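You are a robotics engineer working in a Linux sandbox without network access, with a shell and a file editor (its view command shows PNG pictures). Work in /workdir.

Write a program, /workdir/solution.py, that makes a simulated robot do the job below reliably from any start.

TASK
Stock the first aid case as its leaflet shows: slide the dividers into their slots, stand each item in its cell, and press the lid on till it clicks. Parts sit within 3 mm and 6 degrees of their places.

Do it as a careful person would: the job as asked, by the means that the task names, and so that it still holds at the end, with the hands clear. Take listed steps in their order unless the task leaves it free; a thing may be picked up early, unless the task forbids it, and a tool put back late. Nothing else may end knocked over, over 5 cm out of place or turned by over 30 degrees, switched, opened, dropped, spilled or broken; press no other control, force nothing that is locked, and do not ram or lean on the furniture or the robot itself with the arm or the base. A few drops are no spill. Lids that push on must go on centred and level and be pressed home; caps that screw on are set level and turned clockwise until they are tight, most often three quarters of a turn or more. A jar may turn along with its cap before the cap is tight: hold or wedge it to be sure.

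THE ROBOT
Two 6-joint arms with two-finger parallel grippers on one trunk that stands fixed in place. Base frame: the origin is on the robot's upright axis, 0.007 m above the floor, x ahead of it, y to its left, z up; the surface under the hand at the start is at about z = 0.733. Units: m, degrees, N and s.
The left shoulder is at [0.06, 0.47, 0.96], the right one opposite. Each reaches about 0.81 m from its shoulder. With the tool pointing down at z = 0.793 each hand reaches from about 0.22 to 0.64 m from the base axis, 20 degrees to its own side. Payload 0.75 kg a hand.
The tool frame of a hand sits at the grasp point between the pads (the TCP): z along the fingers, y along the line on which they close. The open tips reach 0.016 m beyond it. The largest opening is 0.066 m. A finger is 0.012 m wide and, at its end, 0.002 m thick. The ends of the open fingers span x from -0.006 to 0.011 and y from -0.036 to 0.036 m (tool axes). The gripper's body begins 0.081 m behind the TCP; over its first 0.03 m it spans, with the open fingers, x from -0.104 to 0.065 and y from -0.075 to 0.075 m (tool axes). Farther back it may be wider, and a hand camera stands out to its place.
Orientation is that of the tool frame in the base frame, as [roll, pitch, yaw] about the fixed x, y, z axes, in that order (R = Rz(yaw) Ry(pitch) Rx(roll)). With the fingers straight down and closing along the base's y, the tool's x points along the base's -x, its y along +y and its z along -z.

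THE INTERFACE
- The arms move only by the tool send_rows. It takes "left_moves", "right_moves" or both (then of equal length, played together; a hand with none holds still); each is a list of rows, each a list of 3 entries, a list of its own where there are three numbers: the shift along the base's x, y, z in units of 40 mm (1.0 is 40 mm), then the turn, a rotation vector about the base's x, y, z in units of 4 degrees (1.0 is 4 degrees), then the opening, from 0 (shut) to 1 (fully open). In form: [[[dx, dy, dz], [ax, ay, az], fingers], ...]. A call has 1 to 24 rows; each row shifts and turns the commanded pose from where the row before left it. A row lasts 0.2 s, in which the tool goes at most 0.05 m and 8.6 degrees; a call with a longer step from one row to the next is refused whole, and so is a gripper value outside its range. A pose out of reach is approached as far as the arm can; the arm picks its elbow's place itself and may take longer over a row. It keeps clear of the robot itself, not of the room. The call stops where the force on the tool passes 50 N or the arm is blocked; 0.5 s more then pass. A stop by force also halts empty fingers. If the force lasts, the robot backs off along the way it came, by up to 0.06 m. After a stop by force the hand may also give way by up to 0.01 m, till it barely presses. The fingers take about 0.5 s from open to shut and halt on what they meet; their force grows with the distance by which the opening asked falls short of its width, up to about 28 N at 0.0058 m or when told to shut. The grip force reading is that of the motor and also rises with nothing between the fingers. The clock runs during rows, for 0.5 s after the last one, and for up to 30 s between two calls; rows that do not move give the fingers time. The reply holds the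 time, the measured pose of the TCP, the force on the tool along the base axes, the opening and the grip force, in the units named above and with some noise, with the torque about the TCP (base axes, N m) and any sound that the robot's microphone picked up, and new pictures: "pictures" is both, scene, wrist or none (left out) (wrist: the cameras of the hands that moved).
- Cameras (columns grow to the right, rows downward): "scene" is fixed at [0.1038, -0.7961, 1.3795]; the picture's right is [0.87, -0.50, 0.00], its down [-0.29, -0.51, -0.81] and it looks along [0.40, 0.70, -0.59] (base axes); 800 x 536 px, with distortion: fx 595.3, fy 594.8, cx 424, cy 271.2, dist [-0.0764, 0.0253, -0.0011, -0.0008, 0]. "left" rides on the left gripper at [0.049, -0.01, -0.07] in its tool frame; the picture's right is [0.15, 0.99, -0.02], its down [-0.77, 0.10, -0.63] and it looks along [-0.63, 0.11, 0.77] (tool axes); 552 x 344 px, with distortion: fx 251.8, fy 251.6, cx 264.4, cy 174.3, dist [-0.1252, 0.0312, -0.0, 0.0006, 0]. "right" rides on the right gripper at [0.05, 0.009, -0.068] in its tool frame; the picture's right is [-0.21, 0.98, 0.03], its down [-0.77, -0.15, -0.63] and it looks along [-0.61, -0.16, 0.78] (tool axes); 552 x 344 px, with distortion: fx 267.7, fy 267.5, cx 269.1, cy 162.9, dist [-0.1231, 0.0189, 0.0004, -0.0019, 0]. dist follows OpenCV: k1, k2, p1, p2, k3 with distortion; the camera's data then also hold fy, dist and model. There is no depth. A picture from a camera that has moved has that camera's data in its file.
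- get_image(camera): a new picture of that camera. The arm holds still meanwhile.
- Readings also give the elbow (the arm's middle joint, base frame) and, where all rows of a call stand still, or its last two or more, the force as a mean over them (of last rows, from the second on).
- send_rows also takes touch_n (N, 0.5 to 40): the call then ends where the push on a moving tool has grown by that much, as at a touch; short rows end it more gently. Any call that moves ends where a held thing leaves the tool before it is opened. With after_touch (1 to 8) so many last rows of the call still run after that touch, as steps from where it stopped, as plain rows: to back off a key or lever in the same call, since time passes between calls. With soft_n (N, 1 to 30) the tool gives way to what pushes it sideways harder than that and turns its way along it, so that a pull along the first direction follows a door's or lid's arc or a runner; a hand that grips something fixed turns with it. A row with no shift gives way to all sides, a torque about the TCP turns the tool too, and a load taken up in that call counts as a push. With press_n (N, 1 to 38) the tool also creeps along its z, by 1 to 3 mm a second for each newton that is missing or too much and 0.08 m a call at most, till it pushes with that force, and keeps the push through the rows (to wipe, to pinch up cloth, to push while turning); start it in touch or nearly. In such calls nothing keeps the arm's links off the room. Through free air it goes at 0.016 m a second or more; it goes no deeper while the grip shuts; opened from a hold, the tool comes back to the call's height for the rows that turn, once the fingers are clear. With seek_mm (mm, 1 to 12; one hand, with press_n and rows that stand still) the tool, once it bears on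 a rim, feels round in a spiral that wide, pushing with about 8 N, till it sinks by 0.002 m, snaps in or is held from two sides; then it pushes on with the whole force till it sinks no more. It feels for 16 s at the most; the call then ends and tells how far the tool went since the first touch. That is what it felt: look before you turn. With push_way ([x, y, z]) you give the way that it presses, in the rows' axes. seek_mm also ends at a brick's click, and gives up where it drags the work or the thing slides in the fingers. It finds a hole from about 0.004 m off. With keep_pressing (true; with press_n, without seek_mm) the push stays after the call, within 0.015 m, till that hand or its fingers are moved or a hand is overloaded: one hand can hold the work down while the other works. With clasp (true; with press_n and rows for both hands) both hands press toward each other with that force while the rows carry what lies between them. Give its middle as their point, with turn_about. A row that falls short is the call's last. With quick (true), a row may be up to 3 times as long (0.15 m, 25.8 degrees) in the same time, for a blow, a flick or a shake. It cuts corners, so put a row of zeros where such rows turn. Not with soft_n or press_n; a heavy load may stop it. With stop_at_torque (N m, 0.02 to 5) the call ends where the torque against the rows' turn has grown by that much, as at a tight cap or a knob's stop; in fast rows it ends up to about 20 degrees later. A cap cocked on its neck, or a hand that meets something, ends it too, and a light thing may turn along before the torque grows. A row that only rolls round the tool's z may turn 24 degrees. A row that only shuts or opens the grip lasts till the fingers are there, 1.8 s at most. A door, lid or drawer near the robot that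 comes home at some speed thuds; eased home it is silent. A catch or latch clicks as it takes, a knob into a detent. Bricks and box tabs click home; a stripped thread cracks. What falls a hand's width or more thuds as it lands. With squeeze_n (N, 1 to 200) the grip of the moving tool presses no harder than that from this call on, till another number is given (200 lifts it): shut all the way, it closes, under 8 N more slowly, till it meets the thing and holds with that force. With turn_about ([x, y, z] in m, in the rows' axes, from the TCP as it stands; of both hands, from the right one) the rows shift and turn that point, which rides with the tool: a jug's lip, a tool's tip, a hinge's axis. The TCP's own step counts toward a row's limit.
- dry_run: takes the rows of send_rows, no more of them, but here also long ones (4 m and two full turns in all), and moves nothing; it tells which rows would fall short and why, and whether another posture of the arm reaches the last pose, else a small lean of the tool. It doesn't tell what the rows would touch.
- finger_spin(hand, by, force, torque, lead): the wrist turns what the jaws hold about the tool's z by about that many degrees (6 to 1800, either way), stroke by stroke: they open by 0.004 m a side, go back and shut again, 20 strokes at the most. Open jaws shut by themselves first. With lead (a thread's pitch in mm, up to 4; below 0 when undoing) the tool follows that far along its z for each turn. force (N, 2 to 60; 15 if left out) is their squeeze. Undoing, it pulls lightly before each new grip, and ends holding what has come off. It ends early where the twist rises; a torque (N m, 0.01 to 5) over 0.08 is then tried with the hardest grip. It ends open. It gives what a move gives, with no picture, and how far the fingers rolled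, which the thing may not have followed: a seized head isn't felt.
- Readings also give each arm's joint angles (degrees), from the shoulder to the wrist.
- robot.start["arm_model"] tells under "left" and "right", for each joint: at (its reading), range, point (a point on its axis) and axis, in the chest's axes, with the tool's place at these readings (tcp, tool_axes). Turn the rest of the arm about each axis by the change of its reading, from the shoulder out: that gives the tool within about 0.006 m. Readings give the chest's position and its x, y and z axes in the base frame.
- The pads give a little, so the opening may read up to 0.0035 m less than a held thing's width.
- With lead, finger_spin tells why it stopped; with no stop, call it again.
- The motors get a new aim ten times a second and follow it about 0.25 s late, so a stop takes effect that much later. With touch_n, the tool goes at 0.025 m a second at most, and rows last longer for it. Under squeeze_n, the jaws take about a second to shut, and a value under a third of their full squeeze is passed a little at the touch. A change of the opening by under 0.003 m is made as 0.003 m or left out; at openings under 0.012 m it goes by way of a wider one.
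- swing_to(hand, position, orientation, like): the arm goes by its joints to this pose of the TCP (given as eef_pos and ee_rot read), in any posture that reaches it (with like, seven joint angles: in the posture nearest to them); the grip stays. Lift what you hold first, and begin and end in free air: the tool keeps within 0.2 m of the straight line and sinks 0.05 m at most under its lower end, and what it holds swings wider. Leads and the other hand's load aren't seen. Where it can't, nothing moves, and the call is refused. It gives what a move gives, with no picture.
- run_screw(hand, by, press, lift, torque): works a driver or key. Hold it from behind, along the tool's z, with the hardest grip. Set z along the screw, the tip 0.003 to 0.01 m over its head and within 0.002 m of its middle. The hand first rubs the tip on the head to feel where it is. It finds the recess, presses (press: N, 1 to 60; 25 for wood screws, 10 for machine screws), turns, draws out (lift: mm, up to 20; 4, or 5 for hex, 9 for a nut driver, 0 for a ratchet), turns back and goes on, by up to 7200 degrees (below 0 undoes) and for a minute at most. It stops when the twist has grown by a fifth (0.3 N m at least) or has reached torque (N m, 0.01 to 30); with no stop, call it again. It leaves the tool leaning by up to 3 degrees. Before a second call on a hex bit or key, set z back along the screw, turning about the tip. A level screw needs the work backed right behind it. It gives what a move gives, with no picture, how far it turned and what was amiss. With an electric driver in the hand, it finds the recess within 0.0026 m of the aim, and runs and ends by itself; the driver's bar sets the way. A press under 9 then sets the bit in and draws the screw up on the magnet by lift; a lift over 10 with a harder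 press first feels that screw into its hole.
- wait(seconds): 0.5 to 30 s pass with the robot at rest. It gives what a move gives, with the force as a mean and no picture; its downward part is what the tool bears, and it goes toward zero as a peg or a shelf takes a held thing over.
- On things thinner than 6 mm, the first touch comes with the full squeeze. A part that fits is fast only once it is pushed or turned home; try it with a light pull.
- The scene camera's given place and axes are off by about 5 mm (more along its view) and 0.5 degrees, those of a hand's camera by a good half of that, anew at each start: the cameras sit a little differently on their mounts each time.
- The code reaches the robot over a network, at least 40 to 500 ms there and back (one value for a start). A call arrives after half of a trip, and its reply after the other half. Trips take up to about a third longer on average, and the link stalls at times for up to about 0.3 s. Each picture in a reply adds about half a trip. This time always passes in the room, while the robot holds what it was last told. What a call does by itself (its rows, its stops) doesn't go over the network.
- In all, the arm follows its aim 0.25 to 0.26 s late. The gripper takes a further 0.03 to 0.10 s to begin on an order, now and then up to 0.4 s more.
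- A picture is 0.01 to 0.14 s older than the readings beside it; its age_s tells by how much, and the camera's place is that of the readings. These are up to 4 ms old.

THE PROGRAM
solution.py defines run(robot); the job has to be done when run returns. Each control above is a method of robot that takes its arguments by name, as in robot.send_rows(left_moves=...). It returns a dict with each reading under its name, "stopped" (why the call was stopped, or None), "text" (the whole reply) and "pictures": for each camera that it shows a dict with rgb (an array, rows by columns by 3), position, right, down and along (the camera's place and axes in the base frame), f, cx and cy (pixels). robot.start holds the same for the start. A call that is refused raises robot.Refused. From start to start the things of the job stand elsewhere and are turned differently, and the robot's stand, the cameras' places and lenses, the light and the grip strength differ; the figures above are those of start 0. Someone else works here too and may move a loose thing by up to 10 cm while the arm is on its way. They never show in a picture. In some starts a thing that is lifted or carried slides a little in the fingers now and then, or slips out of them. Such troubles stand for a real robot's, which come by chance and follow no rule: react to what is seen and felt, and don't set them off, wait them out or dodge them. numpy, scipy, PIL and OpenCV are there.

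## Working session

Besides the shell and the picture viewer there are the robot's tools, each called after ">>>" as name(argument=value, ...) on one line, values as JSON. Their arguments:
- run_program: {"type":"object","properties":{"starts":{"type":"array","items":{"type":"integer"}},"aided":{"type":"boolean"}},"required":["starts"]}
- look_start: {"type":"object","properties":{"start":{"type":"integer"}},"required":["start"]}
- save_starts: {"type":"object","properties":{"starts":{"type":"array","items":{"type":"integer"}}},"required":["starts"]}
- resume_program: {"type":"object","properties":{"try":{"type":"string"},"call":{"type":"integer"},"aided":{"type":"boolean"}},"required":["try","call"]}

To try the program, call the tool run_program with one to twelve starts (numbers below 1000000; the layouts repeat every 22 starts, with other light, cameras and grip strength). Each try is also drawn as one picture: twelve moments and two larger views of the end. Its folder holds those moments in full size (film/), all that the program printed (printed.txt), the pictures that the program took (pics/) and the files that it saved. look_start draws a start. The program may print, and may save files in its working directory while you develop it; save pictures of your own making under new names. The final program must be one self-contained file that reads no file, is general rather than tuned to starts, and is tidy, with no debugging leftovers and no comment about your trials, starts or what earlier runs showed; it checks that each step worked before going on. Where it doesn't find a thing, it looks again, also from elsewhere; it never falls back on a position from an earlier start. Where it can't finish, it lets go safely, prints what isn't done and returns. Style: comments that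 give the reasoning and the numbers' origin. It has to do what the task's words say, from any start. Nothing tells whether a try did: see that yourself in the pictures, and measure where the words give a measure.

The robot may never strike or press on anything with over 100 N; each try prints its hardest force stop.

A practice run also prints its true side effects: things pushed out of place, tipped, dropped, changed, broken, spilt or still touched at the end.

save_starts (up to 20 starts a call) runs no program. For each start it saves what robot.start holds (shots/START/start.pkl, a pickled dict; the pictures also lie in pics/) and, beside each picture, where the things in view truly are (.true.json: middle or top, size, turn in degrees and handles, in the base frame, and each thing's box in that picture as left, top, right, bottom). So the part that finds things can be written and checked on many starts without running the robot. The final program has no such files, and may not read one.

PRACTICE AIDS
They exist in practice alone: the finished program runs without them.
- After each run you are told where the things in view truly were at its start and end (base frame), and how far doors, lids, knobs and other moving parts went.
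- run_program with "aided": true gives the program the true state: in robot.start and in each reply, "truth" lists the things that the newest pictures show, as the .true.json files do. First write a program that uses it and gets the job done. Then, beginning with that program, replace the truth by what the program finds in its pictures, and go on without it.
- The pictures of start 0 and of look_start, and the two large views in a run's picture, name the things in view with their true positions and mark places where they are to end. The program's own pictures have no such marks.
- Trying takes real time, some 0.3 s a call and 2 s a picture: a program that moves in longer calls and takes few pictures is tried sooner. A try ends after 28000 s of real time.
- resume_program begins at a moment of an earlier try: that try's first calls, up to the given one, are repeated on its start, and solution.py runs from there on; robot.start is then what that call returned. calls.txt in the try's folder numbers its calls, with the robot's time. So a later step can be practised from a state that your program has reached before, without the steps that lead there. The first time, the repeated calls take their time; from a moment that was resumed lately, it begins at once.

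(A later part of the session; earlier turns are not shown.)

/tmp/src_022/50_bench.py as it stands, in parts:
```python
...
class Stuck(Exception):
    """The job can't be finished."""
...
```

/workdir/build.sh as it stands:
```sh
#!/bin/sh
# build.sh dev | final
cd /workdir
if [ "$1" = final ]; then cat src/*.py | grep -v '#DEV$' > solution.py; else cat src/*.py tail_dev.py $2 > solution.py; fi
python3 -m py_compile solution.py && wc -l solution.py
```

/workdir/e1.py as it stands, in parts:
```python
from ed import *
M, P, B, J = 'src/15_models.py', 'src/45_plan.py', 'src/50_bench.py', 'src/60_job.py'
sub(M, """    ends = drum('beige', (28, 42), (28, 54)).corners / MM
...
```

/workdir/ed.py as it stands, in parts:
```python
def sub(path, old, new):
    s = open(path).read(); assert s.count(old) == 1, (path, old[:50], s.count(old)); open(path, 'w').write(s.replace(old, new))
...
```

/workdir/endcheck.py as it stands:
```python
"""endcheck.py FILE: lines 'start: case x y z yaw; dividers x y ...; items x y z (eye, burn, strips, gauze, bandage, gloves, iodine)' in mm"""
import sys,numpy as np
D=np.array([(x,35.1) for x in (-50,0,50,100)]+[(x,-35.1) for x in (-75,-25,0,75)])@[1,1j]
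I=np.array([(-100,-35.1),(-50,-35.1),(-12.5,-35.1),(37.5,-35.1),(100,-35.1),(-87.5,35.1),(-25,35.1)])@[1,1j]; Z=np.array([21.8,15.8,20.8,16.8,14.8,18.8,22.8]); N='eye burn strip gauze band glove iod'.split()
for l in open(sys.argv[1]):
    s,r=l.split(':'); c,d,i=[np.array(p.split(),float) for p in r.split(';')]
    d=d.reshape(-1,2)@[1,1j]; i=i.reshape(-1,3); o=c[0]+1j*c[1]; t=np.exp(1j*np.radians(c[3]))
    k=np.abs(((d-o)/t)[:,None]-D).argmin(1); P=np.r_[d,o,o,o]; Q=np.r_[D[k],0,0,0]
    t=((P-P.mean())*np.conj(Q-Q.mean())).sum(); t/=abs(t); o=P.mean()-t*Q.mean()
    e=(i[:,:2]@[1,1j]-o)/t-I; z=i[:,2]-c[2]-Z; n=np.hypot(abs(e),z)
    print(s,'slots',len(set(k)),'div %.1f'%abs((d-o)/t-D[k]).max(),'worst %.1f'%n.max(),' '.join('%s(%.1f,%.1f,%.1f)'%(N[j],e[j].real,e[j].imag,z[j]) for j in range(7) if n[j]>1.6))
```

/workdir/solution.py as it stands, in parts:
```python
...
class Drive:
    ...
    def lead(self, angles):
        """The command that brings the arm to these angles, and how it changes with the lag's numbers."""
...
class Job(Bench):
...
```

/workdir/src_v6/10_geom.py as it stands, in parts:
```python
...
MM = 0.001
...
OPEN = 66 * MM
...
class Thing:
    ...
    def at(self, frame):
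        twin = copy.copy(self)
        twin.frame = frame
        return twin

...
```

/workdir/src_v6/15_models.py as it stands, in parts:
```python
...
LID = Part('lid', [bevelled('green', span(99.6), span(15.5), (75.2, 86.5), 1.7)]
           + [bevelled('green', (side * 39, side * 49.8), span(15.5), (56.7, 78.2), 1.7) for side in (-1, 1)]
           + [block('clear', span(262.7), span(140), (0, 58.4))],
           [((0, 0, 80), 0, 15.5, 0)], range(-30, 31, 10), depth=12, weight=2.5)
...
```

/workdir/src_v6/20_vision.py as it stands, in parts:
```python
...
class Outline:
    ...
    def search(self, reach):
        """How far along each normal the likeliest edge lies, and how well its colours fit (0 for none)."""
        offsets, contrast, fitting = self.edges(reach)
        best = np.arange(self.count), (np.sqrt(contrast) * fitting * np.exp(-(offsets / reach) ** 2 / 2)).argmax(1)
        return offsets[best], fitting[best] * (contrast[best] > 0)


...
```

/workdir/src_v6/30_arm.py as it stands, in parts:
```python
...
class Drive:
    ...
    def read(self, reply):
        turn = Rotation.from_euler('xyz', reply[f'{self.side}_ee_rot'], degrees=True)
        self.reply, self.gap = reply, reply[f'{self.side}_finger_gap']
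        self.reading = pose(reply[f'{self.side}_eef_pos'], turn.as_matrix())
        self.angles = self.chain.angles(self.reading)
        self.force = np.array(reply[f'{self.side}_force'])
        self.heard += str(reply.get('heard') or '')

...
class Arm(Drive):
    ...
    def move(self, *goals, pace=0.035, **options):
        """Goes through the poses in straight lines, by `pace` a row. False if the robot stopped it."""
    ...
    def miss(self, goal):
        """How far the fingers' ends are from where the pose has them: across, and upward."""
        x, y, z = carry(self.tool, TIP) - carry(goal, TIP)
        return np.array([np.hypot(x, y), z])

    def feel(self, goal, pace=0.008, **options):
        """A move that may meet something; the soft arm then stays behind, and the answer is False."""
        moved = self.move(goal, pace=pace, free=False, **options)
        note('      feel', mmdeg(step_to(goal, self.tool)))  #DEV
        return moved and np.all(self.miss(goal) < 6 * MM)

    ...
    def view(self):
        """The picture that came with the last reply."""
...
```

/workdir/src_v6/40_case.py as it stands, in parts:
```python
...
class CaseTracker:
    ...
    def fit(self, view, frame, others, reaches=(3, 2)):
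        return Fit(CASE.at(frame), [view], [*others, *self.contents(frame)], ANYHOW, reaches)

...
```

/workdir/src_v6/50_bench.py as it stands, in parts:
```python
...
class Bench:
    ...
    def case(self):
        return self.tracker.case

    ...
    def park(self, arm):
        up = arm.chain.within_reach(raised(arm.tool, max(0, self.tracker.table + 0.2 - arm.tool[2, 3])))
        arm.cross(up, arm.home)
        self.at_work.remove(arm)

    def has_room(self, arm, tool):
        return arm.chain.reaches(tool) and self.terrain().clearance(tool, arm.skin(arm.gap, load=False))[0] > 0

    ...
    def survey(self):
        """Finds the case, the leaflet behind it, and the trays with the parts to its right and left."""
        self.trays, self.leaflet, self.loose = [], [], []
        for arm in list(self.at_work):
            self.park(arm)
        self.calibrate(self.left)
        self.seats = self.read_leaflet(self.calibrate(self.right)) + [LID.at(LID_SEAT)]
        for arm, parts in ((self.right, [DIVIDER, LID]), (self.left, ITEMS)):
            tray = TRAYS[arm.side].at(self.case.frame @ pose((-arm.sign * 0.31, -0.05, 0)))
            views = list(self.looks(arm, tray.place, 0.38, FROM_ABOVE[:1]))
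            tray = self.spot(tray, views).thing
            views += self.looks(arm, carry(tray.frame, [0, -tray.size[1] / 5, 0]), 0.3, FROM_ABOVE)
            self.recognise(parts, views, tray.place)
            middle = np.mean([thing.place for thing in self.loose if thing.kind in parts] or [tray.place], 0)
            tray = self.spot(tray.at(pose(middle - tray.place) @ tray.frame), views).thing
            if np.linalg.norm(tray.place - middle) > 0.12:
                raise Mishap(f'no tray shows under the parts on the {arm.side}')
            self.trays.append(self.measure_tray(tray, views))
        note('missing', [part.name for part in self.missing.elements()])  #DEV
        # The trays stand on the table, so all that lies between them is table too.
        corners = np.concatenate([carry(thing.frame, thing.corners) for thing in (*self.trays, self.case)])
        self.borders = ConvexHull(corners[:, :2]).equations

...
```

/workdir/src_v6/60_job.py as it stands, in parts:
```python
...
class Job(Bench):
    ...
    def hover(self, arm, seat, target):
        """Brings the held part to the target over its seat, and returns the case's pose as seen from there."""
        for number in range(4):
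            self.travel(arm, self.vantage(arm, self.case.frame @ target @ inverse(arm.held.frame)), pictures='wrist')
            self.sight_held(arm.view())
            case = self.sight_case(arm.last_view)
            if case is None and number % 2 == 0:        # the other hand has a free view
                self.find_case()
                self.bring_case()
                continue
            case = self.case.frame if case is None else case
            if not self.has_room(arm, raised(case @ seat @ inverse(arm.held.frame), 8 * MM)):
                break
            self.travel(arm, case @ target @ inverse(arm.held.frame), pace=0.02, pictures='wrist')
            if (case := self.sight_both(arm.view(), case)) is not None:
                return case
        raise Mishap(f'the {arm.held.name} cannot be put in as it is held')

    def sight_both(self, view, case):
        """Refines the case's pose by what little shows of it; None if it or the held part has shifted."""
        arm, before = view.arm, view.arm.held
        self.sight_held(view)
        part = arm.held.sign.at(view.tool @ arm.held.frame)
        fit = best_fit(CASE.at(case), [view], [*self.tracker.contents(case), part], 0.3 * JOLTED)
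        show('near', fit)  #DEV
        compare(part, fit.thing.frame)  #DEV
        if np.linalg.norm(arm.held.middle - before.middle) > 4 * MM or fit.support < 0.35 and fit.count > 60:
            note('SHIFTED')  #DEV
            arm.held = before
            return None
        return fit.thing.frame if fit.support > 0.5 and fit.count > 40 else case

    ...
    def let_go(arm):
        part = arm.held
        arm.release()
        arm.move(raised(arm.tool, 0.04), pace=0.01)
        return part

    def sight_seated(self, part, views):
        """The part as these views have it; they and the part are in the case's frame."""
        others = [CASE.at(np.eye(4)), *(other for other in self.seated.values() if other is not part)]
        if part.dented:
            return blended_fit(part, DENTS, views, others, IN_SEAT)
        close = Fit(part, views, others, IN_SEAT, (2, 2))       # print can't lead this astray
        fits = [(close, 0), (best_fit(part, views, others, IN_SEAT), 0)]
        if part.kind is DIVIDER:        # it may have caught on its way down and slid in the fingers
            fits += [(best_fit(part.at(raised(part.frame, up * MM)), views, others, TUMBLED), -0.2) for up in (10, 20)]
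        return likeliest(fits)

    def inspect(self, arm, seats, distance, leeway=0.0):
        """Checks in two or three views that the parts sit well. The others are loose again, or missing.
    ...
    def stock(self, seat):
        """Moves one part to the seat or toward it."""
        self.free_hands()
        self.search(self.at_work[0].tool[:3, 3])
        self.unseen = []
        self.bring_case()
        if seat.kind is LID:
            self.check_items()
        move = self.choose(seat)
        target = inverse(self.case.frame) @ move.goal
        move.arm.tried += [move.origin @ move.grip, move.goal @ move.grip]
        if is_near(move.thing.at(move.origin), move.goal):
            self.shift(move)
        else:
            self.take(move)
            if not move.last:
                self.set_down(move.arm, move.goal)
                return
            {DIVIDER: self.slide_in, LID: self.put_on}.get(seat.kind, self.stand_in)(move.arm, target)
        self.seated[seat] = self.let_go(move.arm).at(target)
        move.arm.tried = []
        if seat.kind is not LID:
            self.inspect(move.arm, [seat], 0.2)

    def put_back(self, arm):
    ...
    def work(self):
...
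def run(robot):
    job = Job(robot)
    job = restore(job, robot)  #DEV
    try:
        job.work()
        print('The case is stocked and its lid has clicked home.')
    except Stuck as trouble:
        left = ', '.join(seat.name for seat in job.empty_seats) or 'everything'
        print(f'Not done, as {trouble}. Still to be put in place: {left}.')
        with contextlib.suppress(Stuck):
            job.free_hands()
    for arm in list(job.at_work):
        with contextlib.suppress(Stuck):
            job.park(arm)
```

```bash
cd /workdir && cat ed.py; grep -n "DEV" src/60_job.py | cut -c1-170; cat tail_dev.py
```

```text
def sub(path, old, new):
    s = open(path).read(); assert s.count(old) == 1, (path, old[:50], s.count(old)); open(path, 'w').write(s.replace(old, new))
def between(path, a, b, new):
    s = open(path).read(); i = s.index(a); j = s.index(b, i + 1) if b else len(s); open(path, 'w').write(s[:i] + new + s[j:])
53:            if way: note('station', brief(station), 'room', obstacles.room(np.array([self.case.frame, *way]), FOOT) / MM)  #DEV
61:            note('   now', brief(self.case.frame))  #DEV
67:        note('slide', arm.side, brief(self.case.frame), brief(way[-1]), 'grip', grip[:3, 3] / MM, 'cost %.1f' % move.cost)  #DEV
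78:            note('   gap', arm.gap)  #DEV
88:                note('   leg', mmdeg(step_to(goal, self.case.frame))[[0, 1, 5]], mmdeg(step_to(tool, arm.tool)))  #DEV
144:        show('before', fit)  #DEV
145:        note('   shift', mmdeg(step_to(thing.frame, fit.thing.frame)))  #DEV
158:        note('take', thing.name, arm.side, brief(move.origin), 'cost %.1f' % (move.cost - 3), 'tip', carry(move.grip, TIP) / MM, 'axis', move.grip[:3, 2] * 100)  #DEV
184:        note('   gap %.1f' % (arm.gap / MM), arm.reply[arm.side + '_gripper_force'])  #DEV
222:        show('held', fit)  #DEV
223:        note('   in hand', mmdeg(step_to(np.eye(4), inverse(guess.frame) @ fit.thing.frame)))  #DEV
267:        show('near', fit)  #DEV
268:        compare(part, fit.thing.frame)  #DEV
270:            note('SHIFTED')  #DEV
301:            note('   corner %.1f' % (sunk() / MM), mmdeg(step_to(tools[1], arm.tool)))  #DEV
304:                note('   half %.1f' % (sunk() / MM), mmdeg(step_to(tools[3], arm.tool)))  #DEV
307:                    note('   down %.1f' % (sunk() / MM), mmdeg(step_to(tools[4], arm.tool)))  #DEV
317:        note('      lower', mmdeg(step_to(down, arm.tool)))  #DEV
368:                    note('   lid', mmdeg(step_to(np.eye(4), inverse(case @ seat) @ arm.tool @ arm.held.frame)), arm.force)  #DEV
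370:                note('   lid', mmdeg(step_to(np.eye(4), inverse(case @ seat) @ arm.tool @ arm.held.frame)), arm.force)  #DEV
375:            note('LID FAILED')  #DEV
382:        note('SET DOWN', brief(frame))  #DEV
414:            if seat.kind in ITEMS and self.tries[seat] <= FORCE * seat.soft and not leeway: return False  #DEV
428:                show('after', fits[seat])  #DEV
429:                note('   SEAT', seat.name, mmdeg(np.r_[fits[seat].thing.middle - seat.middle, step_to(self.seated[seat].frame, fits[seat].thing.frame)[3:]]), 's%.2f c
430:                compare(fits[seat].thing.at(case @ fits[seat].thing.frame), case)  #DEV
435:            note('UNSEATED', seat.name)  #DEV
491:        if self.seats: self.survey = bool  #DEV
495:            checkpoint(self)  #DEV
512:        note('MISHAP', mishap)  #DEV
520:    job = restore(job, robot)  #DEV


# ---- development only ----
import os, pickle, time, traceback
np.set_printoptions(precision=1, suppress=True, linewidth=220)
class Dev:
    calls = 0; shots = 0; log = None; truth = {}; t = 0; pics = 0; fits = []
def note(*a):
    Dev.log = Dev.log or open('log.txt', 'w')
    print('%3d' % Dev.calls, *a, file=Dev.log, flush=True)
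def brief(F):
    return '(%.1f %.1f %.1f y%.1f t%.1f)' % (*F[:3, 3] / MM, yaw_of(F) / DEG, tilt_of(F) / DEG)
def mmdeg(step):
    return step / spread(MM, DEG)
def overlay(view, things, others=()):
    im = cv2.resize(view.raw[..., ::-1].copy(), None, fx=1.5, fy=1.5, interpolation=cv2.INTER_CUBIC)
    for t in things:
        o = Outline(view, t, [x for x in [*things, *others] if x is not t])
        for u in (o.pixels if o.count else []): cv2.circle(im, tuple(np.round((u + .5) * 1.5 - .5).astype(int).tolist()), 1, (0, 255, 0) if t.colour in ('orange', 'red', 'pink') else (0, 0, 255), -1)
    return im
def show(tag, fit, save=True):
    note('   fit', tag, brief(fit.thing.frame), 's%.2f c%.2f n%d' % (fit.support, fit.colouring, fit.count))
    for v in fit.views:
        if not hasattr(v, 'png'): v.png = cv2.imencode('.png', v.raw)[1]
    Dev.fits.append(dict(call=Dev.calls, tag=tag, name=fit.thing.name, frame=fit.thing.frame, guess=fit.guess, support=fit.support, others=[(t.name, t.frame) for t in fit.others], truth=Dev.truth,
        views=[dict(png=v.png, side=v.arm.side, white=v.arm.white, mount=v.arm.mount, tool=v.tool, gap=v.gap, focal=v.focal, centre=v.centre, distortion=v.distortion) for v in fit.views]))
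    if save:
        for v in fit.views[-2:]:
            Dev.shots += 1; cv2.imwrite('d%03d_%03d_%s.jpg' % (Dev.calls, Dev.shots, tag.split()[0]), overlay(v, [fit.thing], fit.others))
def show_all(views, things):
    for v in views:
        Dev.shots += 1; cv2.imwrite('d%03d_%03d_all.jpg' % (Dev.calls, Dev.shots), overlay(v, things))
class Saver(pickle.Pickler):
    def persistent_id(self, o):
        if isinstance(o, Tap): return 'robot'
        if isinstance(o, type) and globals().get(o.__name__) is o: return o.__name__
        return SHARED.get(id(o))
SHARED = {id(getattr(p, k) if k else p): (i, k) for i, p in enumerate([CASE, DIVIDER, LID, *ITEMS, ITEMS[6].squeezed]) for k in ('', 'solids', 'grips', 'widths', 'drawbacks')}
SAME = lambda part: part
def checkpoint(job):
    Dev.job = job
    note('CHECKPOINT', len(job.empty_seats), 'cpu %.0f' % time.process_time())
    Saver(open('state%d.pkl' % Dev.calls, 'wb')).dump(job)
    if len(job.empty_seats) <= STOP_AT: raise Stuck('stop')
FORCE = int(open('/workdir/force.txt').read())
STOP_AT = int(open('/workdir/stop_at.txt').read())
def restore(job, robot):
    if robot.start['t'] < .5: return job
    import glob
    for folder, call, *code in (l.split() for l in open('/workdir/resume.txt')):
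        class Loader(pickle.Unpickler):
            def persistent_load(self, k):
                if k == 'robot': return robot
                if isinstance(k, str): return globals()[k]
                p = [CASE, DIVIDER, LID, *ITEMS, ITEMS[6].squeezed][k[0]]
                return getattr(p, k[1]) if k[1] else p
        old = Loader(open(f'/workdir/runs/{folder}/state{call}.pkl', 'rb')).load()
        if all(np.linalg.norm(a.reading[:3, 3] - b.reading[:3, 3]) < .004 for a, b in zip(old.arms, job.arms)):
            Dev.calls = int(call); note('restored', folder, call); exec(' '.join(code), globals(), dict(job=old)); return old
    raise RuntimeError('no state')
def truth_report():
    T = Dev.truth; c = [t for t in T if t['name'] == 'first aid case']
    if not c: return
    F = upright(*c[0]['centre'][:2], c[0]['foot_top_z'][0], c[0]['yaw'] * DEG); s = ''
    for t in T:
        p = carry(inverse(F), t['centre']) / MM
        if t is not c[0] and abs(p[0]) < 135 and abs(p[1]) < 75: s += ' %s%s/%s' % (t['name'][:3], p.round().astype(int), t.get('tilt'))
    note('   truth', brief(F), s)
def compare(thing, seen):
    T = Dev.truth; c = [t for t in T if t['name'] == 'first aid case']
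    mine = carry(inverse(seen), thing.middle) / MM; rel = inverse(seen) @ thing.frame
    if not c: return
    F = upright(*c[0]['centre'][:2], c[0]['foot_top_z'][0], c[0]['yaw'] * DEG)
    if abs(wrap(yaw_of(F) - yaw_of(seen))) > 2: F = F @ upright(0, 0, 0, np.pi)
    t = min((t for t in T if t is not c[0]), key=lambda t: np.linalg.norm(carry(inverse(F), t['centre']) / MM - mine), default=None)
    if t: note('   truth', t['name'], carry(inverse(F), t['centre']) / MM, 'tilt', t.get('tilt'), 'yaw %.0f' % wrap(t.get('yaw', 0) - yaw_of(F) / DEG, 180), 'mine', mine, 'tilt %.1f yaw %.1f' % (tilt_of(rel) / DEG, wrap(yaw_of(rel) / DEG, 180)))
class Tap:
    def __init__(self, robot):
        self.robot, self.start, self.Refused, self.replies = robot, robot.start, robot.Refused, []
    def __getattr__(self, name):
        def call(**k):
            r = getattr(self.robot, name)(**k); Dev.calls += 1
            c = dict(r); c['pictures'] = {n: {**p, 'rgb': cv2.imencode('.png', np.asarray(p['rgb']))[1]} for n, p in (r.get('pictures') or {}).items()}
            self.replies.append((name, k, c))
            if r.get('stopped'): note('STOPPED', r['stopped'])
            extra = [l for l in r.get('text', '').split('\n') if not l.startswith(('t:', 'left', 'right', 'chest', 'truth', 'stops so far', 'stopped in'))]
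            if extra: note('TEXT', ' / '.join(extra)[:300])
            if 'truth' in r and r['truth']: Dev.truth = r['truth']
            return r
        return call
def final_errors(tap):
    """true offsets from the seats at the end; the case's yaw is refined by the dividers"""
    seats = Dev.job.seats; T = tap.get_image(camera='scene').get('truth')
    if not T or not seats: return
    job = Dev.job
    if not job.empty_seats:
        for x, sight in ((0.16, (15, 0, 0)), (0.2, (25, 30, 0))):
            if len({t['name'] for t in T if 'divider' not in t['name']} & {i.name for i in ITEMS}) == 10: break
            job.look(job.right, carry(job.case.frame, [x, 0.05, 0.06]), 0.18, sight)
            T = T + [t for t in Dev.truth if t['name'] not in {u['name'] for u in T}]
        note('LISTED', [t['name'] for t in T[16:]])
    c = [t for t in T if t['name'] == 'first aid case'][0]
    def errors(F):
        out = []
        for t in T:
            same = [s for s in seats if s.name in t['name'] and t is not c]
            if same: out.append((t['name'], min(((carry(inverse(F), t['centre']) - s.middle) / MM for s in same), key=np.linalg.norm), t))
        return out
    F = min((upright(*c['centre'][:2], c['foot_top_z'][0], (c['yaw'] + d + h) * DEG) for d in np.linspace(-.5, .5, 11) for h in (0, 180)), key=lambda F: sum(min(e @ e, 9) * (1 if 'divider' in n else .1) for n, e, _ in errors(F)))
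    note('FINAL', ' '.join('%s%s' % (n[:3], (e[:2].round(1).tolist() if abs(e[2]) < 1.5 else e.round(1).tolist())) + ('y%.0f' % y if 'box' in n and abs(y := wrap(t.get('yaw', 0) - c['yaw'], 180)) > 2 else '') + ('t%s' % t['tilt'] if t.get('tilt') else '') for n, e, t in errors(F) if np.linalg.norm(e) > 1.8 or (t.get('tilt') or 0) > 3 or 'box' in n and abs(wrap(t.get('yaw', 0) - c['yaw'], 180)) > 2).replace(', ', ','))
plain_run = run
def run(robot):
    tap = Tap(robot)
    try:
        plain_run(tap)
        if type(robot).__name__ != 'Replay': final_errors(tap)
    except Exception:
        note(traceback.format_exc()); print(traceback.format_exc()[-600:])
    if type(robot).__name__ != 'Replay':
        pickle.dump((robot.start, tap.replies), open('replies.pkl', 'wb')); pickle.dump(Dev.fits, open('fits.pkl', 'wb'))
    print('calls', Dev.calls, 'cpu %.0f' % time.process_time())
```

```bash
cd /workdir && python3 - <<'EOF'
from ed import sub
J='src/60_job.py'; B='src/50_bench.py'
sub(J,'''            if (case := self.sight_both(arm.view(), case)) is not None:
                return case
''','''            # Glare on the lid can hide the case. In the end the other hand's sighting, good to 2 mm, then has to do.
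            if (case := self.sight_both(arm.view(), case, sure=number == 3 and arm.held.kind is LID)) is not None:
                return case
''')
sub(J,'''    def sight_both(self, view, case):
''','''    def sight_both(self, view, case, sure=False):
''')
sub(J,'''        if np.linalg.norm(arm.held.middle - before.middle) > 4 * MM or fit.support < 0.35 and fit.count > 60:
''','''        gone = not sure and fit.support < 0.35 and fit.count > 60
        if gone or np.linalg.norm(arm.held.middle - before.middle) > 4 * MM:
''')
sub(J,'''    def sight_seated(self, part, views):
''','''    def leave_lid(self, arm):
        """Pressing drives the fingers down past the handle, where one could hook it; so they open wide.

        The weight of a hooked case would hold the soft arm back on its way up.
        """
        low = arm.tool
        for opening in 50 * MM, OPEN:
            arm.opening = opening
            self.let_go(arm)
            if arm.miss(low)[1] > 0.028:
                return
            arm.feel(low)
        raise Stuck('the hand does not come free of the handle')

    def sight_seated(self, part, views):
''')
sub(J,'''        self.seated[seat] = self.let_go(move.arm).at(target)
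        move.arm.tried = []
        if seat.kind is not LID:
            self.inspect(move.arm, [seat], 0.2)
''','''        self.seated[seat], move.arm.tried = move.arm.held.at(target), []
        if seat.kind is LID:
            self.leave_lid(move.arm)
        else:
            self.let_go(move.arm)
            self.inspect(move.arm, [seat], 0.2)
''')
sub(B,'''        for arm in list(self.at_work):
            self.park(arm)
        self.calibrate''','''        self.withdraw()
        self.calibrate''')
sub(B,'''    def has_room(self, arm, tool):
''','''    def withdraw(self):
        for arm in list(self.at_work):
            self.park(arm)

    def has_room(self, arm, tool):
''')
s=open(J).read(); i=s.index("        job.work()\n")
open(J,'w').write(s[:i]+'''        job.work()
        job.withdraw()
        print('The case is stocked, its lid has clicked home, and the hands are clear.')
    except Stuck as trouble:
        left = ', '.join(seat.name for seat in job.empty_seats) or ('nothing' if job.seats else 'everything')
        print(f'Not done, as {trouble}. Still to be put in place: {left}.')
        for step in job.free_hands, job.withdraw:
            with contextlib.suppress(Stuck):
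                step()
''')
EOF
./build.sh dev; cat t_lidshift.py; ls -la runs/*/replies.pkl | tail -5; for f in runs/06[125]*/log.txt; do echo $f $(grep FINAL $f | cut -c5-); done
```

```text
2345 solution.py
"""t_lidshift.py RUNS: true shifts of items within the case during the lid's step, and the worst end offsets"""
import sys, glob, pickle, re, numpy as np
from t_place import frame, SEAT
def local(T):
    F = frame(T)
    return F and (F, {t['name'][:3]: (np.array(t['centre'][:2]) @ [1000, 1000j] - F[0]) / F[1] - np.dot(SEAT[t['name'][:3]], [1, 1j]) for t in T if t['name'][:3] in SEAT})
c = lambda z: '(%.1f,%.1f)' % (z.real, z.imag)
for pat in (a for a in sys.argv[1:] if a != '-v'):
  for d in sorted(glob.glob(f'/workdir/runs/{pat}*')):
    try: log = open(d + '/log.txt').read(); start, R = pickle.load(open(d + '/replies.pkl', 'rb'))
    except Exception: continue
    if not (m := re.search(r'(\d+) take lid', log)): continue
    S = [(k, L) for k, (n, a, r) in enumerate(R, 1) if k >= int(m[1]) - 3 and r.get('truth') and (L := local(r['truth'])) and len(L[1]) > 5]
    if not S: continue
    (F0, A), (F1, B) = S[0][1], S[-1][1]
    if '-v' in sys.argv:
        for k, (F, P) in S: print(k, c((F[0] - F0[0]) / F0[1]), ' '.join(n + c(P[n]) for n in P))
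    D = {n: B[n] - A[n] for n in B if n in A}; w = max(D, key=lambda n: abs(D[n])); e = max(B, key=lambda n: abs(B[n]))
    print(d.split('/')[-1], 'case %.1f' % abs(F1[0] - F0[0]), 'mean', c(np.mean(list(D.values()))), 'most', w, c(D[w]), 'end', e, '%.1f' % abs(B[e]), 'fails', log.count('LID FAILED'))
-rw-r--r-- 1 agent agent 38454011 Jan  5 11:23 runs/052_start186/replies.pkl
-rw-r--r-- 1 agent agent  7066728 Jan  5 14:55 runs/055_start176/replies.pkl
-rw-r--r-- 1 agent agent  2978624 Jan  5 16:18 runs/057_start301/replies.pkl
-rw-r--r-- 1 agent agent  3341974 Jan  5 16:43 runs/058_start302/replies.pkl
-rw-r--r-- 1 agent agent  6528269 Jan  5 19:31 runs/064_start333/replies.pkl
runs/061_start312/log.txt FINAL
runs/061_start313/log.txt FINAL bur[-1.3,-1.3]
runs/061_start314/log.txt FINAL gau[0.6,-1.7] iod[1.9,-0.7]
runs/061_start315/log.txt FINAL
runs/061_start316/log.txt FINAL
runs/061_start323/log.txt FINAL
runs/062_start327/log.txt FINAL
runs/062_start328/log.txt FINAL ela[0.8,3.0]
runs/062_start329/log.txt FINAL
runs/062_start330/log.txt FINAL ela[-2.0,0.4] iod[0.7,-2.0]
runs/062_start331/log.txt FINAL cas[-22.8,-190.4,-17.8]t75 cas[-18.2,-204.8,-17.8]t77 eye[-70.2,189.9,-1.9] bur[-163.3,396.5,-1.8] ban[-10.9,290.9,-2.0]y-45 gau[-100.1,347.6,-2.0]y36 ela[-269.6,342.0,-2.5] exa[-53.8,377.2,-2.0]y13 iod[-112.2,210.8,-1.9]
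runs/062_start332/log.txt FINAL ela[-0.2,1.8]
runs/062_start333/log.txt FINAL cas[0.8,-2.7,20.2]t12
runs/065_start334/log.txt FINAL
runs/065_start335/log.txt FINAL bur[-0.0,-1.9] ela[-0.4,-1.7] cot[2.0,-0.3]
runs/065_start336/log.txt FINAL exa[-1.8,-0.5]
runs/065_start337/log.txt FINAL
runs/065_start338/log.txt FINAL
runs/065_start339/log.txt FINAL
```

```bash
cd /workdir && cat > t_bias.py <<'EOF'
import sys,numpy as np,glob,re
np.set_printoptions(precision=2,suppress=True,linewidth=200)
D=np.array([(x,35.1) for x in (-50,0,50,100)]+[(x,-35.1) for x in (-75,-25,0,75)])@[1,1j]
I=np.array([(-100,-35.1),(-50,-35.1),(-12.5,-35.1),(37.5,-35.1),(100,-35.1),(-87.5,35.1),(-25,35.1)])@[1,1j]; N='eye burn strip gauze band glove iod'.split()
E=[];ED=[]
for f in sys.argv[1:]:
  for l in open(f):
    s,r=l.split(':'); c,d,i=[np.array(p.split(),float) for p in r.split(';')]
    d=d.reshape(-1,2)@[1,1j]; i=i.reshape(-1,3); o=c[0]+1j*c[1]; t=np.exp(1j*np.radians(c[3]))
    k=np.abs(((d-o)/t)[:,None]-D).argmin(1); P=np.r_[d,o,o,o]; Q=np.r_[D[k],0,0,0]
    t=((P-P.mean())*np.conj(Q-Q.mean())).sum(); t/=abs(t); o=P.mean()-t*Q.mean()
    E.append((i[:,:2]@[1,1j]-o)/t-I); ED+=list((d-o)/t-D[k])
E=np.array(E); print(len(E),'div sd',np.std(np.real(ED)),np.std(np.imag(ED)))
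for j,n in enumerate(N): print('%6s mean (%.2f %.2f) sd (%.2f %.2f)'%(n,E[:,j].real.mean(),E[:,j].imag.mean(),E[:,j].real.std(),E[:,j].imag.std()))
print('corr x');print(np.corrcoef(E.real.T));print('corr y');print(np.corrcoef(E.imag.T))
A={}
for f in sorted(glob.glob('runs/0[56]*/log.txt')):
    L=open(f).read().split('\n'); k=[i for i,l in enumerate(L) if ' take lid' in l]
    if not k: continue
    T={}
    for l in L[max(0,k[0]-90):k[0]]:
        m=re.search(r'truth ([a-z ]+) \[([^\]]+)\].*mine \[([^\]]+)\]',l)
        if m and 'divider' not in m[1]: T[m[1]]=np.r_[np.array(m[2].split(),float)[:2],np.array(m[3].split(),float)[:2]]
    for n in T: A.setdefault(n,[]).append(T[n])
for n,a in A.items():
    a=np.array(a); a=a[np.abs(a-np.median(a,0)).max(1)<5]; print('%18s n%d before lid: true mean'%(n,len(a)),a[:,:2].mean(0),'sd',a[:,:2].std(0),'mine sd',a[:,2:].std(0),'mine-true',(a[:,2:]-a[:,:2]).mean(0),(a[:,2:]-a[:,:2]).std(0))
EOF
python3 t_bias.py e059.txt e066.txt e068.txt
```

```text
31 div sd 0.3467932301309285 0.40595184688717934
   eye mean (-0.26 -0.23) sd (0.88 0.93)
  burn mean (0.37 -0.27) sd (0.67 0.71)
 strip mean (-0.37 -0.30) sd (0.80 0.54)
 gauze mean (-0.05 -0.23) sd (0.69 0.80)
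  band mean (-0.13 -0.16) sd (0.98 1.17)
 glove mean (-0.33 0.07) sd (0.68 0.75)
   iod mean (0.29 -0.17) sd (0.73 0.71)
corr x
[[ 1.    0.45 -0.15 -0.04  0.08 -0.07  0.05]
 [ 0.45  1.    0.05  0.19  0.23  0.05 -0.04]
 [-0.15  0.05  1.    0.11  0.01  0.26 -0.5 ]
 [-0.04  0.19  0.11  1.    0.26  0.02 -0.17]
 [ 0.08  0.23  0.01  0.26  1.   -0.14 -0.13]
 [-0.07  0.05  0.26  0.02 -0.14  1.   -0.16]
 [ 0.05 -0.04 -0.5  -0.17 -0.13 -0.16  1.  ]]
corr y
[[ 1.    0.19  0.56 -0.01 -0.23  0.38  0.38]
 [ 0.19  1.    0.16  0.06 -0.17  0.22 -0.27]
 [ 0.56  0.16  1.   -0.18  0.03  0.25  0.32]
 [-0.01  0.06 -0.18  1.    0.01 -0.08  0.23]
 [-0.23 -0.17  0.03  0.01  1.   -0.09 -0.09]
 [ 0.38  0.22  0.25 -0.08 -0.09  1.   -0.07]
 [ 0.38 -0.27  0.32  0.23 -0.09 -0.07  1.  ]]
     gauze pad box n43 before lid: true mean [ 37.82 -35.32] sd [0.61 0.72] mine sd [0.53 0.6 ] mine-true [-0.25  0.06] [0.42 0.65]
   elastic bandage n42 before lid: true mean [ 99.95 -35.02] sd [0.89 1.06] mine sd [0.72 0.8 ] mine-true [-0.28  0.05] [0.67 0.83]
    exam glove box n43 before lid: true mean [-87.69  35.37] sd [0.82 0.72] mine sd [0.66 0.49] mine-true [ 0.21 -0.39] [0.43 0.69]
     iodine bottle n42 before lid: true mean [-24.76  35.11] sd [0.82 0.71] mine sd [0.61 0.63] mine-true [ 0.01 -0.1 ] [0.68 0.43]
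   eye wash bottle n43 before lid: true mean [-99.9  -35.34] sd [0.62 0.77] mine sd [0.6  0.57] mine-true [0.3  0.08] [0.48 0.71]
      burn gel jar n43 before lid: true mean [-49.69 -35.15] sd [0.8  0.76] mine sd [0.67 0.57] mine-true [-0.09 -0.02] [0.41 0.57]
 bandage strip box n43 before lid: true mean [-12.6  -35.17] sd [0.95 0.62] mine sd [0.83 0.5 ] mine-true [-0.06  0.12] [0.42 0.6 ]
```

```bash
cd /workdir && ./build.sh final && cat >> solution.py <<'EOF'


def run(robot):
    job = Job(robot); arm = job.right
    arm.command = arm.lead(arm.angles)[0]
    plain = arm.read
    def read(r):
        plain(r); print(r['right_eef_pos'], r['right_force'], r['right_finger_gap'], r['stopped'], r.get('heard'))
    arm.read = read
    job.leave_lid(arm); job.at_work = [arm]; job.withdraw()
EOF
sed 's/for opening in 50 \* MM, OPEN:/for opening in 26.5 * MM, OPEN:/' solution.py > probe_narrow.py; cmp solution.py probe_narrow.py
```

```text
2173 solution.py
solution.py probe_narrow.py differ: byte 108377, line 2038
```

>>> resume_program(try="068_start233", call=484)

```text
start 233: the program crashed; ended at 1199 s after 0 calls; force stops 0; side effects: aid lid is still touched; picture: runs/071_start233/film.png
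truly, at the start (base frame, m): first aid case middle [0.492, 0.231, 0.758], turned -68.0 degrees; case divider middle [0.379, -0.034, 0.765], turned 112.0 degrees; case divider middle [0.363, -0.071, 0.765], turned 103.0 degrees; case divider middle [0.372, -0.132, 0.765], turned 95.0 degrees; case divider middle [0.407, -0.194, 0.765], turned 79.0 degrees; case divider middle [0.425, -0.004, 0.765], turned 88.0 degrees; case divider middle [0.449, -0.093, 0.765], turned 101.0 degrees; case divider middle [0.464, -0.154, 0.765], turned 111.0 degrees; case divider middle [0.454, -0.228, 0.765], turned -90.0 degrees; eye wash bottle middle [0.279, 0.474, 0.777], turned -136.0 degrees; burn gel jar middle [0.262, 0.57, 0.771], turned -137.0 degrees; bandage strip box middle [0.403, 0.398, 0.776], turned 104.0 degrees; gauze pad box middle [0.437, 0.487, 0.772], turned 8.0 degrees; elastic bandage middle [0.371, 0.471, 0.771]; exam glove box middle [0.424, 0.604, 0.774], turned 95.0 degrees; iodine bottle middle [0.33, 0.578, 0.778], turned 101.0 degrees
truly, at the end (base frame, m): first aid case middle [0.383, 0.101, 0.758], turned 7.0 degrees; case divider middle [0.462, 0.075, 0.767], turned -173.0 degrees; case divider middle [0.379, 0.135, 0.767], turned -173.0 degrees; case divider middle [0.428, 0.141, 0.767], turned -173.0 degrees; case divider middle [0.478, 0.147, 0.767], turned -173.0 degrees; case divider middle [0.329, 0.129, 0.767], turned 7.0 degrees; case divider middle [0.313, 0.056, 0.767], turned -173.0 degrees; case divider middle [0.362, 0.062, 0.767], turned -173.0 degrees; case divider middle [0.388, 0.065, 0.767], turned 7.0 degrees; eye wash bottle middle [0.288, 0.054, 0.779], turned -148.0 degrees; burn gel jar middle [0.337, 0.059, 0.773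], turned -174.0 degrees; bandage strip box middle [0.374, 0.063, 0.778], turned -173.0 degrees; gauze pad box middle [0.424, 0.07, 0.774], turned 7.0 degrees; elastic bandage middle [0.488, 0.079, 0.773]; exam glove box middle [0.292, 0.125, 0.776], turned 7.0 degrees; iodine bottle middle [0.354, 0.133, 0.78], turned 139.0 degrees
Traceback (most recent call last):
  File "solution.py", line 2177, in run
    job = Job(robot); arm = job.right
  File "solution.py", line 1691, in __init__
    super().__init__(robot)
    ~~~~~~~~~~~~~~~~^^^^^^^
  File "solution.py", line 1420, in __init__
    self.left, self.right = self.arms = [Arm(robot, side) for side in ('left', 'right')]
                                         ~~~^^^^^^^^^^^^^
  File "solution.py", line 944, in __init__
    self.view()
    ~~~~~~~~~^^
  File "solution.py", line 1058, in view
    picture = self.reply['pictures'][self.side]
              ~~~~~~~~~~~~~~~~~~~~~~^^^^^^^^^^^
KeyError: 'left'
```

```bash
cd /workdir && cp probe_narrow.py solution.py
```

```text
(no output)
```

>>> resume_program(try="068_start233", call=484)

```text
start 233: the program crashed; ended at 1199 s after 0 calls; force stops 0; side effects: aid lid is still touched; picture: runs/072_start233/film.png
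truly, at the start (base frame, m): first aid case middle [0.492, 0.231, 0.758], turned -68.0 degrees; case divider middle [0.379, -0.034, 0.765], turned 112.0 degrees; case divider middle [0.363, -0.071, 0.765], turned 103.0 degrees; case divider middle [0.372, -0.132, 0.765], turned 95.0 degrees; case divider middle [0.407, -0.194, 0.765], turned 79.0 degrees; case divider middle [0.425, -0.004, 0.765], turned 88.0 degrees; case divider middle [0.449, -0.093, 0.765], turned 101.0 degrees; case divider middle [0.464, -0.154, 0.765], turned 111.0 degrees; case divider middle [0.454, -0.228, 0.765], turned -90.0 degrees; eye wash bottle middle [0.279, 0.474, 0.777], turned -136.0 degrees; burn gel jar middle [0.262, 0.57, 0.771], turned -137.0 degrees; bandage strip box middle [0.403, 0.398, 0.776], turned 104.0 degrees; gauze pad box middle [0.437, 0.487, 0.772], turned 8.0 degrees; elastic bandage middle [0.371, 0.471, 0.771]; exam glove box middle [0.424, 0.604, 0.774], turned 95.0 degrees; iodine bottle middle [0.33, 0.578, 0.778], turned 101.0 degrees
truly, at the end (base frame, m): first aid case middle [0.383, 0.101, 0.758], turned 7.0 degrees; case divider middle [0.462, 0.075, 0.767], turned -173.0 degrees; case divider middle [0.379, 0.135, 0.767], turned -173.0 degrees; case divider middle [0.428, 0.141, 0.767], turned -173.0 degrees; case divider middle [0.478, 0.147, 0.767], turned -173.0 degrees; case divider middle [0.329, 0.129, 0.767], turned 7.0 degrees; case divider middle [0.313, 0.056, 0.767], turned -173.0 degrees; case divider middle [0.362, 0.062, 0.767], turned -173.0 degrees; case divider middle [0.388, 0.065, 0.767], turned 7.0 degrees; eye wash bottle middle [0.288, 0.054, 0.779], turned -148.0 degrees; burn gel jar middle [0.337, 0.059, 0.773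], turned -174.0 degrees; bandage strip box middle [0.374, 0.063, 0.778], turned -173.0 degrees; gauze pad box middle [0.424, 0.07, 0.774], turned 7.0 degrees; elastic bandage middle [0.488, 0.079, 0.773]; exam glove box middle [0.292, 0.125, 0.776], turned 7.0 degrees; iodine bottle middle [0.354, 0.133, 0.78], turned 139.0 degrees
Traceback (most recent call last):
  File "solution.py", line 2177, in run
    job = Job(robot); arm = job.right
  File "solution.py", line 1691, in __init__
    super().__init__(robot)
    ~~~~~~~~~~~~~~~~^^^^^^^
  File "solution.py", line 1420, in __init__
    self.left, self.right = self.arms = [Arm(robot, side) for side in ('left', 'right')]
                                         ~~~^^^^^^^^^^^^^
  File "solution.py", line 944, in __init__
    self.view()
    ~~~~~~~~~^^
  File "solution.py", line 1058, in view
    picture = self.reply['pictures'][self.side]
              ~~~~~~~~~~~~~~~~~~~~~~^^^^^^^^^^^
KeyError: 'left'
```

```bash
cd /workdir && cp final_v4.py solution.py
```

```text
(no output)
```

```bash
cd /workdir && cat > e233.txt <<'EOF'
before: 383 101 758 7; 462 75 379 135 428 141 478 147 329 129 313 56 362 62 388 65; 288 54 779 337 59 773 374 63 778 424 70 774 488 79 773 292 125 776 354 133 780
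opened: 383 92 758 6; 380 126 429 132 479 137 330 121 312 49 362 54 387 57; 287 46 779 336 51 773 373 54 778 424 60 774 488 69 773 292 118 776 355 124 780
EOF
python3 endcheck.py e233.txt; grep -n "leave_lid\|withdraw\|sure" src/*.py | cut -c1-150; cat > probe_tail.py <<'EOF'


def run(robot):
    robot.start['pictures'] = {s: robot.get_image(camera=s)['pictures'][s] for s in ('left', 'right')}
    job = Job(robot); arm = job.right
    arm.command = arm.lead(arm.angles)[0]
    plain = arm.read
    def read(r):
        plain(r); print(r['right_eef_pos'], r['right_force'], r['right_finger_gap'], r['stopped'], r.get('heard'))
    arm.read = read
    job.leave_lid(arm); job.at_work = [arm]; job.withdraw()
EOF
./build.sh final && cat probe_tail.py >> solution.py; sed 's/for opening in 50 \* MM, OPEN:/for opening in 26.5 * MM, OPEN:/' solution.py > probe_narrow.py
```

```text
before slots 8 div 0.8 worst 1.8 band(1.5,1.0,0.2)
opened slots 7 div 0.8 worst 2.4 strip(-1.6,-1.3,-0.8) band(1.9,1.5,0.2)
src/10_geom.py:9:3. Each part is picked up, measured in the fingers, put in, and checked in fresh views. What has been
src/10_geom.py:112:        """By how many standard deviations a measurement misses what was expected."""
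src/15_models.py:4:# The hand and the kit. Sizes are in mm, as measured on them with the hands' cameras.
src/30_arm.py:173:        """After a stop the robot's commanded pose is the measured one."""
src/45_plan.py:66:    Upright holds are the surest, and what has been tried in vain is shunned.
src/50_bench.py:61:    def withdraw(self):
src/50_bench.py:161:    def measure_tray(self, tray, views):
src/50_bench.py:219:        self.withdraw()
src/50_bench.py:232:            self.trays.append(self.measure_tray(tray, views))
src/60_job.py:135:        """The part as this view has it. A dent has no sure size, so it tells less than the table or the case.
src/60_job.py:198:        """Measures how the part sits in the fingers, where it may have slid down or swung.
src/60_job.py:258:            if (case := self.sight_both(arm.view(), case, sure=number == 3 and arm.held.kind is LID)) is not None:
src/60_job.py:262:    def sight_both(self, view, case, sure=False):
src/60_job.py:270:        gone = not sure and fit.support < 0.35 and fit.count > 60
src/60_job.py:398:    def leave_lid(self, arm):
src/60_job.py:460:        """Makes sure that none has been pushed aside since it was put in."""
src/60_job.py:487:            self.leave_lid(move.arm)
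src/60_job.py:541:        job.withdraw()
src/60_job.py:546:        for step in job.free_hands, job.withdraw:
2173 solution.py
```

>>> resume_program(try="068_start233", call=484)

```text
start 233: the program ran to its end; ended at 1210 s after 6 calls; force stops 0; side effects: none; picture: runs/073_start233/film.png
truly, at the start (base frame, m): first aid case middle [0.492, 0.231, 0.758], turned -68.0 degrees; case divider middle [0.379, -0.034, 0.765], turned 112.0 degrees; case divider middle [0.363, -0.071, 0.765], turned 103.0 degrees; case divider middle [0.372, -0.132, 0.765], turned 95.0 degrees; case divider middle [0.407, -0.194, 0.765], turned 79.0 degrees; case divider middle [0.425, -0.004, 0.765], turned 88.0 degrees; case divider middle [0.449, -0.093, 0.765], turned 101.0 degrees; case divider middle [0.464, -0.154, 0.765], turned 111.0 degrees; case divider middle [0.454, -0.228, 0.765], turned -90.0 degrees; eye wash bottle middle [0.279, 0.474, 0.777], turned -136.0 degrees; burn gel jar middle [0.262, 0.57, 0.771], turned -137.0 degrees; bandage strip box middle [0.403, 0.398, 0.776], turned 104.0 degrees; gauze pad box middle [0.437, 0.487, 0.772], turned 8.0 degrees; elastic bandage middle [0.371, 0.471, 0.771]; exam glove box middle [0.424, 0.604, 0.774], turned 95.0 degrees; iodine bottle middle [0.33, 0.578, 0.778], turned 101.0 degrees
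truly, at the end (base frame, m): first aid case middle [0.384, 0.096, 0.758], turned 6.0 degrees; case divider middle [0.38, 0.13, 0.767], turned -174.0 degrees; case divider middle [0.43, 0.135, 0.767], turned -174.0 degrees; case divider middle [0.48, 0.14, 0.767], turned -174.0 degrees; case divider middle [0.331, 0.125, 0.767], turned 6.0 degrees; case divider middle [0.312, 0.053, 0.767], turned -174.0 degrees; case divider middle [0.362, 0.058, 0.767], turned -174.0 degrees; case divider middle [0.387, 0.06, 0.767], turned 6.0 degrees; eye wash bottle middle [0.287, 0.051, 0.779], turned -149.0 degrees; burn gel jar middle [0.337, 0.055, 0.773], turned -175.0 degrees; bandage strip box middle [0.374, 0.058, 0.778], turned -175.0 degrees; gauze pad box middle [0.425, 0.064, 0.774], turned 6.0 degrees; elastic bandage middle [0.488, 0.073, 0.773]; exam glove box middle [0.293, 0.122, 0.776], turned 6.0 degrees; iodine bottle middle [0.356, 0.129, 0.78], turned 138.0 degrees; cotton ball jar middle [0.407, 0.133, 0.773], turned 54.0 degrees
[0.3795, 0.0984, 0.8341] [3.2, 8.7, -2.4] 0.05 None None
[0.3815, 0.0989, 0.8741] [1.1, 4.2, -6.0] 0.05 None None
[0.314, -0.3751, 1.0376] [8.6, 3.0, 0.3] 0.05 None None
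[0.3007, -0.4796, 1.0576] [-6.9, 0.0, -3.2] 0.05 None None
```

```bash
cd /workdir && cp final_v4.py solution.py
```

```text
(no output)
```

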